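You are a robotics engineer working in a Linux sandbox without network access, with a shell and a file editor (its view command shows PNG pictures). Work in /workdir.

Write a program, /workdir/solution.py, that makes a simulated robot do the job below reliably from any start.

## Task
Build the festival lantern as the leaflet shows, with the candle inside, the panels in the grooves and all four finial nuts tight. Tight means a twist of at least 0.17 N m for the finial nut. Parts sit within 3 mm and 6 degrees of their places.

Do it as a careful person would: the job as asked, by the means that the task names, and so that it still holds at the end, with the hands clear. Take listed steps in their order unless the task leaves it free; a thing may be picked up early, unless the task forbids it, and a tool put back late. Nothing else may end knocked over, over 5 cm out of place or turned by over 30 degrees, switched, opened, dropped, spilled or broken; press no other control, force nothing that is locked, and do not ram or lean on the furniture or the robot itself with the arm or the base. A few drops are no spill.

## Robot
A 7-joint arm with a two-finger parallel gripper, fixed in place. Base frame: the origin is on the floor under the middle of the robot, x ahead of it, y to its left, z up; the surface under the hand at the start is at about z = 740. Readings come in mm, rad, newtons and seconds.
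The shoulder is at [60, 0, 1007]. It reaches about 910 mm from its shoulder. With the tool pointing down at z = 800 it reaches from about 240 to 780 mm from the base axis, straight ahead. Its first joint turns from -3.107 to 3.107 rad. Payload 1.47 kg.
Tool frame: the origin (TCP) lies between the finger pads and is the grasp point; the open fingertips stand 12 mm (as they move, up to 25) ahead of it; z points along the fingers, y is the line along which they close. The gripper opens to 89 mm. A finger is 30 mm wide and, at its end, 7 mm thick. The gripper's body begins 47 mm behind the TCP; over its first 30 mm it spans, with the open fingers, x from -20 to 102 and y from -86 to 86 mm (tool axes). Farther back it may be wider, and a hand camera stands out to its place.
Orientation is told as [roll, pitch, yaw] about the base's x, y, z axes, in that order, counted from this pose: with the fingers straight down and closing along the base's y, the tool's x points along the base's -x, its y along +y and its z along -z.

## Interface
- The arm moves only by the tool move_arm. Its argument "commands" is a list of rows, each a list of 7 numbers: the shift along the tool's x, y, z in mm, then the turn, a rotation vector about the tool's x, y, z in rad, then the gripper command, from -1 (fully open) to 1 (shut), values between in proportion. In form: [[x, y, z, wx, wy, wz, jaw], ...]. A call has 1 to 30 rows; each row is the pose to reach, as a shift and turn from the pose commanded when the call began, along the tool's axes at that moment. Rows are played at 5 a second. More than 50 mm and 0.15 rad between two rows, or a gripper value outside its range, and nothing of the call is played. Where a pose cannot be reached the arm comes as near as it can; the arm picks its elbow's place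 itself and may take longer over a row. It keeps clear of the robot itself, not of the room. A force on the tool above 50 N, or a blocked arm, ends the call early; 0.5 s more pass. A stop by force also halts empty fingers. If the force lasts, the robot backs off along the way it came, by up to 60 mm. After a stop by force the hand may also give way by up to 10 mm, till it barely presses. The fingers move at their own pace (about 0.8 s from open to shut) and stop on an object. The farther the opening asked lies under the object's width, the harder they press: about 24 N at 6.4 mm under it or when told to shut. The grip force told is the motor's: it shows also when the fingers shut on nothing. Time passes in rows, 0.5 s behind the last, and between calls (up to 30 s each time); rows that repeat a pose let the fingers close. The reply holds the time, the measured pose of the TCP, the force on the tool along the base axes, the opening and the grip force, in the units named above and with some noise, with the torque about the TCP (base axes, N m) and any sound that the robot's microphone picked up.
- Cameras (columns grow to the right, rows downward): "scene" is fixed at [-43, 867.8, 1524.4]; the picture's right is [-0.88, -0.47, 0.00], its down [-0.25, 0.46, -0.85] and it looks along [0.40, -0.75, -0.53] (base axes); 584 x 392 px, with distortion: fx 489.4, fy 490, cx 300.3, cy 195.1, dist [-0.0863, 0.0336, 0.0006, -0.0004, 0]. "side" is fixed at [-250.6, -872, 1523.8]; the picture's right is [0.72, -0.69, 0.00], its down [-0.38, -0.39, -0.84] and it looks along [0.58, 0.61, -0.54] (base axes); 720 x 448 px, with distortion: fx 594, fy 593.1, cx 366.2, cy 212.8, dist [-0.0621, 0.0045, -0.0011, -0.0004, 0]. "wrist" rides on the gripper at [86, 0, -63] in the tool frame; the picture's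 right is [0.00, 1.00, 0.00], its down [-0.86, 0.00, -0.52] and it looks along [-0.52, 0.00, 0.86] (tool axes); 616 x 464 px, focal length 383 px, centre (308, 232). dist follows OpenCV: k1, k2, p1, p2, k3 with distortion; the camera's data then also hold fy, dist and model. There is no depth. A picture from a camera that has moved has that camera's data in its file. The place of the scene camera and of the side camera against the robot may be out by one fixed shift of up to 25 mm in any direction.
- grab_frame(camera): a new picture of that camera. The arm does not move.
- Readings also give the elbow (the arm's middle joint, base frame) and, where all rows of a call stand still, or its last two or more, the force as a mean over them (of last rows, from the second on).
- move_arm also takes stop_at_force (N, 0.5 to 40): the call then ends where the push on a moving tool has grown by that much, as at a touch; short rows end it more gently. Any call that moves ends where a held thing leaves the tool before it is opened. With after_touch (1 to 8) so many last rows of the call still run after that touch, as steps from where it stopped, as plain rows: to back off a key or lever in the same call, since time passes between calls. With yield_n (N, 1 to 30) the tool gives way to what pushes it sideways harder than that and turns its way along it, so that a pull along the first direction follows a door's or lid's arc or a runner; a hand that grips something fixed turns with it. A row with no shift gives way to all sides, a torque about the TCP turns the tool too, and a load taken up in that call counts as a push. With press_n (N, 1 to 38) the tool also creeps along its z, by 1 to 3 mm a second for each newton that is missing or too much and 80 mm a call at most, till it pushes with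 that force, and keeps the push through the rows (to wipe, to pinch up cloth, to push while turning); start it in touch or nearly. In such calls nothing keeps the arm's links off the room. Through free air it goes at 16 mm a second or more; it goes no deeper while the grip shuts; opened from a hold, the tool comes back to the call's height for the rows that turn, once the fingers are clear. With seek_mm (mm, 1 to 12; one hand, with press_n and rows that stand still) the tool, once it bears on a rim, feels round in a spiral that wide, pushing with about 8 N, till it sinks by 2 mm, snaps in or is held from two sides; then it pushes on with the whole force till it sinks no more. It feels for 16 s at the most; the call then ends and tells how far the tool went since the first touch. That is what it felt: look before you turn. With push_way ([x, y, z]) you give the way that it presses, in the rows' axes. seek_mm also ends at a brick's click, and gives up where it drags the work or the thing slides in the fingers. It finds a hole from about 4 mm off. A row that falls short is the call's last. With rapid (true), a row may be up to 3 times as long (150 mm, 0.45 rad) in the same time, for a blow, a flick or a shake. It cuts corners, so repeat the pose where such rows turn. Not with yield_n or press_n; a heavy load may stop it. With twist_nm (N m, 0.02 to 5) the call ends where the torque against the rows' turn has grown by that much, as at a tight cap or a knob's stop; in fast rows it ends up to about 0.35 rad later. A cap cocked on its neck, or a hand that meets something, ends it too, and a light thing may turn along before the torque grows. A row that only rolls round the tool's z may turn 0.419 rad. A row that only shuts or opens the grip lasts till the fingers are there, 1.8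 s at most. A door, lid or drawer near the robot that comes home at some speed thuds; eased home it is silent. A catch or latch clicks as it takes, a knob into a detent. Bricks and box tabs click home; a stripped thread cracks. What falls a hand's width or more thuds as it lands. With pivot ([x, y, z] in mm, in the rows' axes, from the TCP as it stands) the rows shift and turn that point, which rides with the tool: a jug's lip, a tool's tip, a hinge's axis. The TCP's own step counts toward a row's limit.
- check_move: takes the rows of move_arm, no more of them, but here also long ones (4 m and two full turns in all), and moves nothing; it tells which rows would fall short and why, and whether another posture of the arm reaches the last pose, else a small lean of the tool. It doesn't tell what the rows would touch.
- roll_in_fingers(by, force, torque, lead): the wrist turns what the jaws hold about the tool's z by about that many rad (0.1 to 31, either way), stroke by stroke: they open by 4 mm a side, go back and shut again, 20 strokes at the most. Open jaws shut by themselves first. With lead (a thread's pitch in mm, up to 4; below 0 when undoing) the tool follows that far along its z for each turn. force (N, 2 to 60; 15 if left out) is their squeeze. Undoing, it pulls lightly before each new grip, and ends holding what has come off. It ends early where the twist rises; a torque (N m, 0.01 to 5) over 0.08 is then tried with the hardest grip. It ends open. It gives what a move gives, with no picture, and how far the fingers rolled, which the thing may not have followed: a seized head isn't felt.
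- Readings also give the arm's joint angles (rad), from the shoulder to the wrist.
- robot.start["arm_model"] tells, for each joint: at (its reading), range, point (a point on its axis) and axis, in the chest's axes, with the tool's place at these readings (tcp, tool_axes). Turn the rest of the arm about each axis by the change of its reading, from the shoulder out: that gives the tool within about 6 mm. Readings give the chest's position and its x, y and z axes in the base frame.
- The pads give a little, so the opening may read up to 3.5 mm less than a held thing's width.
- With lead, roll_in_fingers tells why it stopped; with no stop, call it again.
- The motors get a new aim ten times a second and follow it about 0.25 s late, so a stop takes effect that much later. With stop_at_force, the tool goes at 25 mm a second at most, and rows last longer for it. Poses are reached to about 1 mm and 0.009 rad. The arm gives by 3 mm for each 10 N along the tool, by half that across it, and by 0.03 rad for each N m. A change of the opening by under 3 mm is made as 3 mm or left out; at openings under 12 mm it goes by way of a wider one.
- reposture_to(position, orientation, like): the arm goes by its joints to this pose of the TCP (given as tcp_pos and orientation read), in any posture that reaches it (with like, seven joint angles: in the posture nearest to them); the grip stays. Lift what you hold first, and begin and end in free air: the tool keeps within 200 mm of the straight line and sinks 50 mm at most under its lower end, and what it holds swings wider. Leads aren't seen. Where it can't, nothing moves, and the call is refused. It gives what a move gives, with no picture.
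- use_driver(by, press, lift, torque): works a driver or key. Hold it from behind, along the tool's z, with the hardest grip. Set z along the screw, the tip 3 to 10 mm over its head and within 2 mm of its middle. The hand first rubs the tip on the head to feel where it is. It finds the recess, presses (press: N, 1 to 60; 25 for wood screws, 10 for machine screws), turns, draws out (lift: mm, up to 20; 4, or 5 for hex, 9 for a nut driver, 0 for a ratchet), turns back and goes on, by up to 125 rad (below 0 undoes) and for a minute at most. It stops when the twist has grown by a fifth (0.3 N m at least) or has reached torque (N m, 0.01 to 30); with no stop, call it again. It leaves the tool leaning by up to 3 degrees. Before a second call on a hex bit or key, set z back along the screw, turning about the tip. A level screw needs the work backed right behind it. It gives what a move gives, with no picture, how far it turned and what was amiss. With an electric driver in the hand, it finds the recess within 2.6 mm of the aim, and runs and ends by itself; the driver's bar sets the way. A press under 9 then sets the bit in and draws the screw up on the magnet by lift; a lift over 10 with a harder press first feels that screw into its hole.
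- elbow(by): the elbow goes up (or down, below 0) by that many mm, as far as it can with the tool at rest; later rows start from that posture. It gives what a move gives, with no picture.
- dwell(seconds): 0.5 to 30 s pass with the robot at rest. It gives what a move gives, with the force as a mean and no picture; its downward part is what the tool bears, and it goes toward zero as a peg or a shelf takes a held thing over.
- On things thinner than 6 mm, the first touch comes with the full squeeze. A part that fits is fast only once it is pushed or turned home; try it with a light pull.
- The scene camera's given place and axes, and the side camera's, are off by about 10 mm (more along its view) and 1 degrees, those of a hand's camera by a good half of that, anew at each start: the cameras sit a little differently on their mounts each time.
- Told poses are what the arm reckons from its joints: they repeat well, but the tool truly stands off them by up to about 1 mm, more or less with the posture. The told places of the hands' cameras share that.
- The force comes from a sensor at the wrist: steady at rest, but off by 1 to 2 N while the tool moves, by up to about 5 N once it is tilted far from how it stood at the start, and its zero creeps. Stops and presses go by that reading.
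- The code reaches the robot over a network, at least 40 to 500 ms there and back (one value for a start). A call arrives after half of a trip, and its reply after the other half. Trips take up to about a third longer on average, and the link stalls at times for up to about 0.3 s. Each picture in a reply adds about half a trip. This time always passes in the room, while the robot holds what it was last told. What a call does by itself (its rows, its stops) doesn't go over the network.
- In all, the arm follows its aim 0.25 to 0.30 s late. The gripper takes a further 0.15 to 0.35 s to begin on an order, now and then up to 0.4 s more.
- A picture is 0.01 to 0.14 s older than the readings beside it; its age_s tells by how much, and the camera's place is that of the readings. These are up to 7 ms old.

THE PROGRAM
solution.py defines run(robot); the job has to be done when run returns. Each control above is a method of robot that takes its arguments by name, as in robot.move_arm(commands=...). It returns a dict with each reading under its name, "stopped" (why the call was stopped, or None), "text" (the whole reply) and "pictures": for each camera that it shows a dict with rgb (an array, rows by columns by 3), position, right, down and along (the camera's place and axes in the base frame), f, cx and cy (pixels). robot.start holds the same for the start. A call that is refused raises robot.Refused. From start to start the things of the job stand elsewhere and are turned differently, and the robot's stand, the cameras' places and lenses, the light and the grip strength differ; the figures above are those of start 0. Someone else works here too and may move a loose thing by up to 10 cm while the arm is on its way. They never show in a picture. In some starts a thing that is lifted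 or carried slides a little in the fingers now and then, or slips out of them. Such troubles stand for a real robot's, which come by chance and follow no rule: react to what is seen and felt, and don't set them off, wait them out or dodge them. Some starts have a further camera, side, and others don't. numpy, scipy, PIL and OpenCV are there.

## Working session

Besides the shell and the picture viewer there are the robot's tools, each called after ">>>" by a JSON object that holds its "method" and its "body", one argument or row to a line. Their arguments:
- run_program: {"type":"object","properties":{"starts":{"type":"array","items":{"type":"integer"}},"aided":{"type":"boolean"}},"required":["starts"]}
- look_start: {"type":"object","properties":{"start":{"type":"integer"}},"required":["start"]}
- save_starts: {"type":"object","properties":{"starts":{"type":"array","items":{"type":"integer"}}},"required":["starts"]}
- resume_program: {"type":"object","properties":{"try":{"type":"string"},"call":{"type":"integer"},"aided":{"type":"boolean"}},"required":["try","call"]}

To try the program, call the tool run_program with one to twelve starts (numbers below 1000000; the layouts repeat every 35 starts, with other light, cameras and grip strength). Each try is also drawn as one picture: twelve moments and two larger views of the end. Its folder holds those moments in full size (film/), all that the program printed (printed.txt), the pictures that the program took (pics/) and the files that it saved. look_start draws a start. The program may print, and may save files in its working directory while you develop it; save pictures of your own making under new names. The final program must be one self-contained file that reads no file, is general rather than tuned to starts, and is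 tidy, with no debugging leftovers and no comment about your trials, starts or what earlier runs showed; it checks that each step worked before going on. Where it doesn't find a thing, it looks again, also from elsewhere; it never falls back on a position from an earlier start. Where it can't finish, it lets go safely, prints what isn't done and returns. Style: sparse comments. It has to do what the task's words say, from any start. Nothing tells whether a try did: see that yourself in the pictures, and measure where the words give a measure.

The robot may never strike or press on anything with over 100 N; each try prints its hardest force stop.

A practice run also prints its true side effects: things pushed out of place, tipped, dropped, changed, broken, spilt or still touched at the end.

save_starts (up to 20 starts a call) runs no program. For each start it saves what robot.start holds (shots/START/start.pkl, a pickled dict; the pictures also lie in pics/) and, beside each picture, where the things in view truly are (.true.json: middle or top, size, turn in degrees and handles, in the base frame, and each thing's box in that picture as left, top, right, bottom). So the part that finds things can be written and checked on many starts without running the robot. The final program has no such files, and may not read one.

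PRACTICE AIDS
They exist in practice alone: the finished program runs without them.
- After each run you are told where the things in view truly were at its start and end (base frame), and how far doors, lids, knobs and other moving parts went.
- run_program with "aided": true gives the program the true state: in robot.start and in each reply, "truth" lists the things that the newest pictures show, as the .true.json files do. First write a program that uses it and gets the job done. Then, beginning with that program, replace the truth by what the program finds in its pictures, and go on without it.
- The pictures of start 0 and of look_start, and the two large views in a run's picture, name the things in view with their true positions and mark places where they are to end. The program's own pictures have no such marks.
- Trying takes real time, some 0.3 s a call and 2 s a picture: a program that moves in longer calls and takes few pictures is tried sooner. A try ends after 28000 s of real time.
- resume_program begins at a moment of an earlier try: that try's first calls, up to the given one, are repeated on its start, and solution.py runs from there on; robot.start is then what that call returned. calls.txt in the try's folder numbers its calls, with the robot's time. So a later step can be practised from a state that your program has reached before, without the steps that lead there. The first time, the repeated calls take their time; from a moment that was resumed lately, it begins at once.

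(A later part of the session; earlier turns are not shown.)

```bash
cd /workdir && ls && ls dev && cat dev/build.py && wc -l dev/p*.py
```

```text
dev
mont.py
pics
runs
shots
solution.py
start0
t.py
t_info.py
__pycache__
all.pkl
build.py
c6.npy
cal.pkl
dbg.py
few.py
lib0.py
off.py
p1.py
p2.py
p3.py
p4.py
p5.py
p6.py
state0.pkl
t_meas.py
t_nut.py
t_nut2.py
t_plan.py
t_stock.py
vis0.py
x1.py
x2.py
x3.py
x4.py
x5.py
x6.py
x7.py
xc.py
import sys,os
parts=[f'/workdir/dev/{p}.py' for p in ('p1','p2','p3','p4','p5','p6') if os.path.exists(f'/workdir/dev/{p}.py')]
s=''.join(open(p).read() for p in parts)
for extra in sys.argv[1:]: s+='\n\n'+open(f'/workdir/dev/{extra}.py').read()
open('/workdir/solution.py','w').write(s); compile(s,'solution.py','exec')
  113 dev/p1.py
  227 dev/p2.py
  228 dev/p3.py
  143 dev/p4.py
  321 dev/p5.py
  297 dev/p6.py
 1329 total
```

```bash
cd /workdir && cat dev/p1.py dev/p2.py dev/p3.py
```

```text
"""Builds the festival lantern: candle, four posts, four panels, roof, four finial nuts.

Lengths are in mm, angles in rad, poses are 4 x 4 matrices. Parts are found with the hand's
camera by fitting their outlines; each is seated by feel and then checked.
"""
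import itertools
from dataclasses import dataclass

import cv2
import numpy as np
from scipy.spatial import ConvexHull
from scipy.spatial.transform import Rotation

TABLE = 740.0
SHOULDER = np.array([60.0, 0.0, 1007.0])
UP = np.array([0.0, 0.0, 1.0])
QUARTER = np.pi / 2


# ---------------------------------------------------------------- geometry

def pose(p=(0, 0, 0), w=(0, 0, 0)):
    T = np.eye(4)
    T[:3, :3] = cv2.Rodrigues(np.array(w, float))[0]
    T[:3, 3] = p
    return T


def flat(x, y, z, yaw=0.0):
    return pose((x, y, z), (0, 0, yaw))


def inv(T):
    out = np.eye(4)
    out[:3, :3] = T[:3, :3].T
    out[:3, 3] = -T[:3, :3].T @ T[:3, 3]
    return out


def apply(T, X):
    return np.asarray(X, float) @ T[:3, :3].T + T[:3, 3]


def nudged(T, shift=(0, 0, 0), turn=(0, 0, 0)):
    """T shifted, and turned about its own origin, both along the outer frame's axes."""
    out = pose(T[:3, 3] + shift, turn)
    out[:3, :3] = out[:3, :3] @ T[:3, :3]
    return out


def rotvec(T):
    return Rotation.from_matrix(T[:3, :3]).as_rotvec()


def yaw_of(T):
    return np.arctan2(T[1, 0], T[0, 0])


def tilt_of(T):
    return np.arccos(np.clip(T[2, 2], -1, 1))


def wrap(a, period=2 * np.pi):
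    return (a + period / 2) % period - period / 2


def apart(A, B):
    return np.linalg.norm(A[:2, 3] - B[:2, 3])


def azimuth(p):
    return np.arctan2(p[1] - SHOULDER[1], p[0] - SHOULDER[0])


def radius(p):
    return np.hypot(p[0] - SHOULDER[0], p[1] - SHOULDER[1])


def downward(p, heading):
    """Tool pose with the fingers straight down and the camera side toward `heading`."""
    return flat(*p, heading) @ np.diag([1.0, -1, -1, 1])


def lifted(T, height):
    return nudged(T, (0, 0, height))


def leaned(T, angle):
    """T turned so that its fingers point farther away from the robot."""
    az = azimuth(T[:3, 3])
    return nudged(T, turn=angle * np.array([np.sin(az), -np.cos(az), 0]))


def box(x0, x1, y0, y1, z0, z1):
    return np.array(list(itertools.product((x0, x1), (y0, y1), (z0, z1))), float)


def lathe(*rings, at=(0, 0), n=24):
    """Corners of a round body; each ring is (radius, height)."""
    a = np.arange(n) * 2 * np.pi / n
    return np.vstack([np.c_[at[0] + r * np.cos(a), at[1] + r * np.sin(a), np.full(n, z)] for r, z in rings])


def surface(bodies, step):
    """Points all over the faces of convex bodies."""
    points = []
    for corners in bodies:
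        for a, b, c in corners[ConvexHull(corners).simplices]:
            n = int(max(np.linalg.norm(d) for d in (b - a, c - a, c - b)) / step) + 1
            u, v = np.nonzero(np.add.outer(np.arange(n + 1), np.arange(n + 1)) <= n)
            points.append(a + np.outer(u / n, b - a) + np.outer(v / n, c - a))
    points = np.vstack([*bodies, *points])
    return points[np.unique((points / step).round(), axis=0, return_index=True)[1]]


# ---------------------------------------------------------------- pictures

class Eye:
    """The hand's camera: the correction of its told pose, and the table's colour as it shows it."""

    def __init__(self, pictures):
        self.fix = np.eye(4)
        greys = sorted((c for c in map(table_colour, pictures) if c is not None), key=lambda c: c[0] / c[2])
        self.grey = np.median(greys[:3], 0)


def table_colour(rgb):
    px = rgb[:320:4, ::4].reshape(-1, 3).astype(float)
    top = px.max(1)
    plain = px[(top - px.min(1) < 0.28 * top) & (top > 80)]
    if len(plain) < 200:
        return None
    cool = plain[:, 2] / plain[:, 0]
    return np.median(plain[cool >= np.median(cool)], 0)


class View:
    def __init__(self, pic, eye, tool, gap):
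        self.eye, self.tool, self.gap = eye, tool, gap
        self.f, self.centre = pic["f"], np.array([pic["cx"], pic["cy"]]) - 0.5
        axes = np.array([pic["right"], pic["down"], pic["along"]]).T
        self.told = pose(pic["position"], Rotation.from_matrix(axes).as_rotvec())
        here = table_colour(pic["rgb"])
        gain = 1.0 if here is None else np.clip(here.mean() / eye.grey.mean(), 0.75, 1.3)
        self.rgb = pic["rgb"]
        self.white = (eye.grey * gain).astype(np.float32)
        self.h, self.w = self.rgb.shape[:2]
        self.maps = {}

    @property
    def pose(self):
        return self.told @ self.eye.fix

    def project(self, X, camera=None):
        Y = apply(inv(self.pose if camera is None else camera), X)
        return Y[..., :2] / np.maximum(Y[..., 2:], 1.0) * self.f + self.centre

    def rays(self, uv):
        d = (np.asarray(uv, float) - self.centre) / self.f
        return np.concatenate([d, np.ones_like(d[..., :1])], -1) @ self.pose[:3, :3].T

    def on_level(self, uv, z):
        d, o = self.rays(uv), self.pose[:3, 3]
        return o + d * (z - o[2]) / np.minimum(d[..., 2:], -1e-3)

    def map(self, name):
        """How much each pixel looks like a material: about 1 on it, 0 on the table."""
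        if name not in self.maps:
            r, g, b = cv2.split(cv2.GaussianBlur(self.rgb.astype(np.float32), (0, 0), 0.6) / self.white)
            light = (r + g + b) / 3
            if name == "brass":
                m = 1.6 * (g - b) / (g + b + 0.2)
            elif name == "trim":
                m = 1.3 * (g - b)
            elif name == "red":
                m = 2.2 * (r - g) / (r + g + 0.2)
            elif name == "cream":
                m = np.minimum(10 * (g - b) / (g + b + 0.2), 1) + np.clip(light - 1.1, 0, 0.5)
            elif name == "wood":
                m = np.clip(np.minimum(self.map("brass") / 0.25, (0.7 - self.map("brass")) / 0.2), 0, 1)
                m *= np.clip((0.7 - self.map("red")) / 0.25, 0, 1)
            elif name == "board":
                m = np.where((g < 0.6) & (self.map("red") > 0.3), np.float32(np.nan), self.map("wood"))
            elif name == "nut":
                m = np.clip((self.map("brass") - 0.45) / 0.3, 0, 1) * np.clip((g - 0.2) / 0.2, 0, 1)
            elif name == "wax":
                m = np.clip((light - 1.05) / 0.2, 0, 1) * np.clip(self.map("brass") / 0.08, 0, 1)
            elif name == "paper":
                m = np.clip((light - 1.02) / 0.12, 0, 1) * np.clip((0.3 - self.map("brass")) / 0.1, 0, 1)
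            elif name == "print":
                m = np.maximum(self.map("paper"), 2 * self.map("red"))
            elif name == "gold":
                m = (r + g) / 2
            elif name == "shade":
                m = np.log(self.map("gold") + 0.15)
            elif name == "dark":
                m = 1.4 * (1 - g)
            elif name == "hole":
                m = 2 * (1 - r)
            else:
                m = light
            self.maps[name] = m
        return self.maps[name]

    def sample(self, image, uv, border=np.nan):
        uv = uv.astype(np.float32)
        return cv2.remap(image, uv[..., 0], uv[..., 1], cv2.INTER_LINEAR,
                         borderMode=cv2.BORDER_CONSTANT, borderValue=(border,) * 3)

    def levels(self, material, X, hidden=()):
        """A material's level, from 0 to 1, at rows of points; nan where they are out of sight."""
        return self.sample(np.where(self.covered(hidden) > 0, np.float32(np.nan), np.clip(self.map(material), 0, 1)), self.project(X))

    def paint(self, polygons, grow=0):
        mask = np.zeros((self.h, self.w), np.uint8)
        for uv in polygons:
            hull = cv2.convexHull(np.clip(uv * 16, -2e5, 2e5).round().astype(np.int32))
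            cv2.fillConvexPoly(mask, hull, 1, shift=4)
        return cv2.dilate(mask, np.ones((2 * grow + 1,) * 2, np.uint8)) if grow else mask

    def covered(self, bodies):
        """Pixels that the fingers or the given bodies cover."""
        eye = self.pose
        ahead = [X for X in bodies if ((X - eye[:3, 3]) @ eye[:3, 2]).min() > 10]
        return (self.paint([self.project(apply(self.tool, X)) for X in fingers(self.gap)], 4)
                | self.paint([self.project(X) for X in ahead], 2))


def fingertip(gap):
    return np.interp(gap, [0, 4, 13, 24, 36, 44, 55, 66.7, 78, 88.8],
                     [24.2, 24.6, 24.9, 25.0, 24.3, 23.5, 21.7, 19.2, 16.0, 12.0])


def fingers(gap):
    y, z = gap / 2, fingertip(gap)
    one = np.vstack([box(-15, 15, y, y + 7, z, z), box(-17, 17, y, y + 24, z - 60, z - 60)])
    return [one, one * [1, -1, 1]]


def edge_points(view, shape, T, hidden, reach, spacing=3.0):
    """Outline points of a shape (own frame), their normals, and where the picture has that edge."""
    uvs = [view.project(apply(T, corners)) for corners, _ in shape]
    covered = view.covered(hidden)
    steps = np.arange(-reach - 1.5, reach + 1.51, 0.5)
    out = []
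    for material in sorted({m for _, m in shape if m}):
        X, N = [], []
        for (corners, m), uv in zip(shape, uvs):
            if m != material or np.abs(uv).max() > 5000:
                continue
            ring = cv2.convexHull(uv.astype(np.float32), returnPoints=False)[:, 0]
            ring = np.r_[ring, ring[0]]
            d = np.diff(uv[ring], axis=0)
            along = np.r_[0, np.cumsum(np.linalg.norm(d, axis=1) + 1e-9)]
            n = max(3, int(along[-1] / spacing))
            s = (np.arange(n) + 0.5) * along[-1] / n
            k = np.searchsorted(along, s) - 1
            length = (along[k + 1] - along[k])[:, None]
            t = (s - along[k])[:, None] / length
            X.append(corners[ring[k]] * (1 - t) + corners[ring[k + 1]] * t)
            N.append(d[k, ::-1] * [1, -1] / length)
        if not X:
            continue
        X, N = np.vstack(X), np.vstack(N)
        uv = view.project(apply(T, X))
        solid = view.paint([u for (_, m), u in zip(shape, uvs) if m == material])
        other = view.paint([u for (_, m), u in zip(shape, uvs) if not m], 1)
        free = view.sample(solid, (uv + 2 * N)[None], 1)[0] == 0
        free &= view.sample(covered | other, uv[None], 1)[0] == 0
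        if not free.any():
            continue
        X, N, uv = X[free], N[free], uv[free]
        line = uv[:, None] + steps[:, None] * N[:, None]
        side = N[:, None, ::-1] * [1, -1]
        profile = sum(view.sample(view.map(material), line + k * side) for k in (-1, 0, 1)) / 3
        seen = np.isfinite(profile).all(1)
        X, N, uv, profile = X[seen], N[seen], uv[seen], profile[seen]
        drop, at = profile[:, :-4] - profile[:, 4:], steps[2:-2]
        k = 1 + np.argmax((drop * (1 - 0.4 * (at / reach) ** 2))[:, 1:-1], 1)
        a, b, c = (drop[np.arange(len(k)), k + j] for j in (-1, 0, 1))
        offset = at[k] + 0.25 * np.clip((c - a) / np.maximum(2 * b - a - c, 1e-6), -2, 2)
        weight = np.clip((b - 0.06) / 0.14, 0, 1) * (b >= np.maximum(a, c) - 0.01)
        out.append((X, N, uv + offset[:, None] * N, weight))
    if not out:
        return np.zeros((0, 3)), np.zeros((0, 2)), np.zeros((0, 2)), np.zeros(0)
    return tuple(np.concatenate(part) for part in zip(*out))


def misfit(view, T, edges, camera=None):
    X, N, found, _ = edges
    return ((found - view.project(apply(T, X), camera)) * N).sum(1)


ON_TABLE = (30, 30, 0, 0, 0, 0.3)
ROUND = (30, 30, 0, 0, 0, 0)


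def fit(views, shape, T, leeway=ON_TABLE, hidden=(), reaches=(8, 4, 2.5)):
    """Moves a shape onto the pictures' edges. Gives its pose, the share of outline that fits, and its count."""
    leeway = np.array(leeway, float)
    free = leeway > 0
    x = np.zeros(free.sum() + 1)

    def placed(x):
        d = np.zeros(6)
        d[free] = x[:-1] * leeway[free]
        return nudged(T, d[:3], d[3:])

    for reach in reaches:
        edges = [edge_points(v, shape, placed(x), hidden, reach) for v in views]
        weight = np.concatenate([e[3] for e in edges])
        if weight.sum() < 8:
            return T, 0.0, 0

        def errors(x):
            P = placed(x)
            return np.concatenate([misfit(v, P, e) for v, e in zip(views, edges)]) - x[-1]

        x = robust_solve(errors, x, weight, np.r_[np.ones(len(x) - 1), 4.0], reach / 4)
    good = (np.abs(errors(x)) < 1.2) & (weight > 0.3)
    return placed(x), good.mean(), int(good.sum())


def best_fit(views, shape, T, leeway, hidden):
    """The fit with the most outline behind it, from T and from places a little round it."""
    starts = [T] + [nudged(T, d) for d in lathe((4.5, 0), n=6)]
    return max((fit(views, shape, S, leeway, hidden) for S in starts), key=lambda f: f[2])


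def robust_solve(errors, x, weight, prior, scale):
    """Least squares that discounts errors beyond `scale`, with a pull of each unknown toward zero."""
    for _ in range(2):
        e = errors(x)
        J = np.stack([(errors(x + step) - e) / 1e-4 for step in np.eye(len(x)) * 1e-4], 1)
        dx = np.zeros(len(x))
        for widen in (4, 2, 1, 1, 1, 1):
            w = weight / (1 + ((e + J @ dx) / (scale * widen)) ** 2)
            dx = -np.linalg.solve(J.T @ (J * w[:, None]) + np.diag(prior ** 2), J.T @ (w * e) + prior ** 2 * x)
        x = x + dx
    return x


# ---------------------------------------------------------------- the parts
# A shape is a list of convex bodies with their material; a body without one only hides others.
# Each part's origin is the middle of its underside.

ROD_AT, ROD_TOP = 48.0, 141.0
POST_HALF, POST_HEIGHT = 9.75, 100.0
PANEL_HALF, PANEL_HEIGHT = 41.5, 94.0
BOARD = 12.0
LEAFLET_SLOPE = 0.577
CORNERS = [flat(0, 0, 0, k * QUARTER) @ flat(ROD_AT, ROD_AT, 0) for k in range(4)]


def ring_piece(k):
    a = (k + np.array([0, 0.5, 1])) * np.pi / 8
    return np.array([[r * np.cos(b), r * np.sin(b), z] for b in a for r, z in ((20.1, 26), (20.1, 28.8), (23.9, 28.5))])


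RODS = [(apply(C, lathe((2.7, 20), (2.9, ROD_TOP), n=8)), None) for C in CORNERS]
SOCKETS = [(apply(C @ flat(0, 0, 0, k * QUARTER), box(-13.7, 13.7, 10.65, 13.7, 25.8, 26.2)), "trim")
           for C in CORNERS for k in range(4)]
BASE = SOCKETS + [(ring_piece(k), "trim") for k in range(16)] + RODS
PLINTH = np.vstack([box(-w, w, -w, w, z, z) for w, z in ((66.7, 0), (68.7, 7.8), (64.4, 22))])[::2]
CANDLE = [(lathe((19, 0), (19, 46), (17.5, 48)), "cream"), (lathe((4, 48), (4, 68), n=8), None)]
ROOF_PLATE = [(box(-69, 69, -69, 69, 0, 5.5), "red"), (lathe((12, 20), (12, 55), n=12), None)]
ROOF = ROOF_PLATE + [(apply(C, lathe((3.2, 5.5))), "hole") for C in CORNERS]
POST_TOP = [(lathe((3, POST_HEIGHT)), "hole")]
POST = [(box(-POST_HALF, POST_HALF, -POST_HALF, POST_HALF, 0, POST_HEIGHT), "dark")]
PANEL = [(box(-PANEL_HALF, PANEL_HALF, -1.5, 1.5, 0, PANEL_HEIGHT), "red")]
POST_SEATS = [flat(x, y, BOARD) for x in (-35, 35) for y in (-35, 35)]
PANEL_SEATS = [flat(0, y, BOARD) for y in (-75, -25, 25, 75)]


def slab(hx, hy, T=np.eye(4)):
    return apply(T, box(-hx, hx, -hy, hy, 0, 0))


def leaflet_level(z):
    """The leaflet's white side margins at a height, and the strips beyond them."""
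    y = z * LEAFLET_SLOPE
    return ("paper", z, [slab(5, 12, flat(x, y, 0)) for x in (-204, 204)], [slab(8, 12, flat(x, y, 0)) for x in (-222, 222)])


# What each thing looks like from above, and the turn after which it repeats. A layer is a material,
# its height, its outlines and, unless that is all around them, the outlines that are free of it.
PLANS = {
    "base": ([("trim", 27, [c for c, m in BASE if m])], QUARTER),
    "roof": ([("red", 6, [slab(69, 69)])], QUARTER),
    "candle": ([("wax", 48, [lathe((19, 0))])], None),
    "nut": ([("nut", 14, [lathe((12, 0))])], None),
    "post rack": ([("board", BOARD, [slab(60, 60)])], QUARTER),
    "panel rack": ([("board", BOARD, [slab(50, 95)])], np.pi),
    "nut board": ([("board", BOARD, [slab(25, 100)])], np.pi),
    "leaflet": ([("paper", 8, [slab(210, 5, flat(0, 9, 0))], [slab(210, 8, flat(0, -10, 0))]),
                 ("print", 50, [slab(205, 18, flat(0, 50 * LEAFLET_SLOPE, 0))], [slab(20, 25, flat(x, 30, 0)) for x in (-235, 235)]),
                 leaflet_level(25)], 2 * np.pi),
}


def plan_view(views, material, z, xs, ys, hidden=()):
    """The views' mean of a material on the level z; nan where none of them sees."""
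    grid = np.stack([*np.meshgrid(xs, ys), np.full((len(ys), len(xs)), z)], -1)
    total, count = np.zeros(grid.shape[:2], np.float32), np.zeros(grid.shape[:2], np.float32)
    for v in views:
        level = v.levels(material, grid, hidden)
        total += np.nan_to_num(level)
        count += np.isfinite(level)
    return np.where(count > 0, total / np.maximum(count, 1), np.float32(np.nan))


def stencil(layer, yaw, n, res, margin):
    def draw(outlines):
        mask = np.zeros((2 * n + 1, 2 * n + 1), np.uint8)
        for corners in outlines:
            uv = (apply(flat(0, 0, 0, yaw), corners)[:, :2] / res + n) * 16
            cv2.fillConvexPoly(mask, cv2.convexHull(uv.round().astype(np.int32)), 1, shift=4)
        return mask

    inside = draw(layer[2])
    disc = cv2.getStructuringElement(cv2.MORPH_ELLIPSE, (2 * margin + 1,) * 2)
    around = draw(layer[3]) if len(layer) > 3 else cv2.dilate(inside, disc) - inside
    return (inside / inside.sum() - around / around.sum()).astype(np.float32)


def spot(views, plan, count=1, near=None, within=150, res=3.0, hidden=()):
    """The likeliest places of a thing on the table, best first, as (score, pose)."""
    layers, period = plan
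    if near is None:
        xs, ys = np.arange(-250, 1050, res), np.arange(-900, 1000, res)
    else:
        xs, ys = (np.arange(c - within, c + within, res) for c in near[:2, 3])
    size = max(np.linalg.norm(c[:, :2], axis=1).max() for layer in layers for outlines in layer[2:] for c in outlines)
    margin = max(2, round(8 / res))
    n = int(size / res) + margin + 2
    maps = [np.nan_to_num(plan_view(views, m, TABLE + z, xs, ys, hidden), nan=0.2) for m, z, *_ in layers]
    yaws = [0.0] if period is None else np.arange(0, period, np.clip(2 * res / size, 0.04, 0.15))
    best, turn = np.full(maps[0].shape, -1.0), np.zeros(maps[0].shape)
    for yaw in yaws:
        score = sum(cv2.filter2D(m, -1, stencil(layer, yaw, n, res, margin), borderType=cv2.BORDER_REPLICATE)
                    for m, layer in zip(maps, layers)) / len(layers)
        turn[score > best] = yaw
        best = np.maximum(best, score)
    X, Y = np.meshgrid(xs, ys)
    found = []
    for _ in range(count):
        k = np.unravel_index(np.argmax(best), best.shape)
        found.append((best[k], flat(X[k], Y[k], TABLE, turn[k])))
        best[np.hypot(X - X[k], Y - Y[k]) < min(1.5 * size, 60)] = -1
    return found


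def calibrate(eye, views, base):
    """Corrects the camera's place on the hand so that all views agree on the lantern's base."""
    scale = np.array([6, 6, 6, 0.012, 0.012, 0.012, 30, 30, 0.3])
    x = np.r_[eye.fix[:3, 3] / 6, rotvec(eye.fix) / 0.012, np.zeros(4)]

    def unpack(x):
        d = x[:9] * scale
        return pose(d[:3], d[3:6]), nudged(base, (d[6], d[7], 0), (0, 0, d[8]))

    def solve(x, edges, scale):
        def errors(x):
            fix, T = unpack(x)
            return np.concatenate([misfit(v, T, e, v.told @ fix) for v, e in zip(views, edges)]) - x[-1]
        weight = np.concatenate([e[3] for e in edges])
        x = robust_solve(errors, x, weight, np.ones(10), scale)
        return x, np.mean((np.abs(errors(x)) < 1.2) & (weight > 0.3))

    own = []
    for v in views:
        guess = spot([v], PLANS["base"], near=base, within=110, res=2.0)[0][1]
        T, share, _ = fit([v], BASE, guess, (10, 10, 10, 0.015, 0.015, 0.1), reaches=(5, 4, 2.5))
        own.append(T @ flat(0, 0, 0, -round((yaw_of(T) - yaw_of(base)) / QUARTER) * QUARTER)
                   if share > 0.6 and apart(T, base) < 35 else None)
    views, own = [v for v, T in zip(views, own) if T is not None], [T for T in own if T is not None]
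    if len(views) < 3:
        return base, 0.0
    edges = [edge_points(v, BASE, T, (), 2.5) for v, T in zip(views, own)]
    for spread in (30, 5, 1.5):
        x, share = solve(x, edges, spread)
    for _ in range(2):
        eye.fix, T = unpack(x)
        x, share = solve(x, [edge_points(v, BASE, T, (), 2.5) for v in views], 0.6)
    eye.fix, T = unpack(x)
    return T, share


def groove_side(views, post, turns):
    """The post turned so that its grooves lie on its x and y sides, and how clearly they show."""
    def colour(v, T, x, y):
        X = np.stack(np.meshgrid(x, y, [POST_HEIGHT]), -1).reshape(len(y), -1, 3)
        return v.sample(v.rgb, v.project(apply(T, X)), 0).mean((0, 1)) / v.white

    def notch(v, T):
        inside, *flanks = (colour(v, T, np.linspace(6.9, 8.9, 4), y + np.linspace(-1, 1, 4)) for y in (0, -4, 4))
        return np.sqrt(min(np.linalg.norm(inside - flank) for flank in flanks))

    def side(v, T):
        within, beyond = (np.array([colour(v, T, [x], y + np.linspace(-1, 1, 3)) for y in (-7, 7)]) for x in (9.0, 10.8))
        return np.sqrt(np.linalg.norm(within - beyond, axis=1)).mean()

    scores = []
    for turn in turns:
        sides = [post @ flat(0, 0, 0, turn + k * QUARTER) for k in range(4)]
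        notches, outline = (np.mean([[f(v, T) for T in sides] for v in views], 0) for f in (notch, side))
        scores.append((notches[0] + notches[1] - notches[2] - notches[3], outline.sum()))
    best = np.argmax(np.sum(scores, 1))
    return post @ flat(0, 0, 0, turns[best]), scores[best][0]


NUT_MIDDLE = np.array([0, 0, 10.5])
NUT_RIMS = lathe((3.1, 0), (7.4, 0), (7.4, 4), (12, 4), (12, 14.5), (9.1, 14.5), n=28) - NUT_MIDDLE
NUT_DOME = lathe((7, 18.5), (4, 22), (1, 24), n=12) - NUT_MIDDLE
NUT_PROFILE = np.array([[0, 3.99, 4, 14.5, 14.51, 18.5, 22, 24], [7.4, 7.4, 12, 12, 9.1, 7, 4, 0]]) - [[10.5], [0.4]]
NUT_RESTS = (0.0, 0.733, 1.571, 2.409)
BALL = [(lathe(*[(12.3 * np.sin(a), 12.3 * np.cos(a)) for a in np.linspace(0.2, 2.94, 7)], n=12), "brass")]


def nut_likeness(views, states):
    """How well a nut's rims and outline lie on edges, for rows of its middle's x, y, z, its tilt and that tilt's axis."""
    tilt, axis = states[:, 3:4], states[:, 4]
    R = Rotation.from_rotvec(tilt * np.c_[np.cos(axis), np.sin(axis), 0 * axis]).as_matrix()
    rims, ahead, dome = (X @ R.transpose(0, 2, 1) + states[:, None, :3]
                         for X in (NUT_RIMS, NUT_RIMS + 0.05 * np.cross(UP, NUT_RIMS), NUT_DOME))
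    outward = lathe((1, 0), n=36)[:, :2]
    total = 0
    for v in views:
        def step(name, uv, d):
            return v.sample(v.map(name), uv - d, 0) - v.sample(v.map(name), uv + d, 0)

        sight = (v.pose[:3, 3] - states[:, :3])[:, None] @ R - NUT_RIMS
        sight /= np.linalg.norm(sight, axis=2, keepdims=True)
        Y = NUT_RIMS[:, None] + sight[:, :, None] * np.array([1, 2, 3.5, 5, 7, 10, 13])[:, None]
        seen = ~(np.hypot(Y[..., 0], Y[..., 1]) < np.interp(Y[..., 2], *NUT_PROFILE, left=0)).any(2)
        uv = v.project(rims)
        along = v.project(ahead) - uv
        length = np.linalg.norm(along, axis=2)
        along *= 1.2 / length[..., None]
        across = along[..., ::-1] * [1, -1]
        seen &= np.minimum(*(v.sample(v.map("brass"), uv + k * across, 0) for k in (-1.5, 1.5))) > 0.45
        edge = np.tanh(np.maximum(np.abs(step("shade", uv, across)) - np.abs(step("shade", uv, along)), 0) / 0.12)
        total += ((edge - 0.4) * seen * length).sum(1) * np.linalg.norm(v.pose[:3, 3] - states[0, :3]) / v.f
        dark = np.clip((0.4 - v.sample(v.map("gold"), uv[:, None, :28].mean(2), 1)[:, 0]) / 0.15, -1, 1)
        total += 4 * dark * (sight[:, 0, 2] < -0.25)
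        uv = np.concatenate([uv, v.project(dome)], 1)
        rim = np.take_along_axis(uv, np.argmax(uv @ outward.T, 1)[..., None], 1)
        total += 18 * np.tanh(step("brass", rim, 1.2 * outward) / 0.5).mean(1)
    return total / len(views)


def nut_pose(views, guess):
    """A nut's pose, upright or in one of the ways it rests when tipped over, and how well it fits."""
    leeway = (15, 15, 15, 0, 0, 0)
    fits = [fit(views, BALL, pose((*guess[:2, 3], TABLE + z)), leeway, reaches=(14, 8, 5, 5)) for z in (11, 11 + BOARD)]
    middle = max(fits, key=lambda f: f[1])[0][:3, 3]
    steps = np.vstack([np.zeros(5), np.eye(5), -np.eye(5)]) * [1, 1, 1, 0, 0.15]
    best = []
    for tilt in NUT_RESTS:
        states = np.array([[*middle, tilt, a] for a in (np.arange(24) * np.pi / 12 if tilt else [0])])
        for size, keep in ((1.2, 24), (1, 10), (1, 5), (0.7, 4), (0.7, 3), (0.5, 2), (0.5, 2), (0.3, 1), (0.3, 1)):
            tries = states[:keep, None] + size * steps
            scores = nut_likeness(views, tries.reshape(-1, 5)).reshape(len(tries), -1)
            order = np.argsort(-scores.max(1))
            states = tries[order, scores.argmax(1)[order]]
        best.append((scores.max(), states[0]))
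    score, (x, y, z, tilt, axis) = max(best, key=lambda b: b[0])
    return flat(x, y, z, axis - QUARTER) @ pose(w=(0, tilt, 0)) @ pose(-NUT_MIDDLE), score
```

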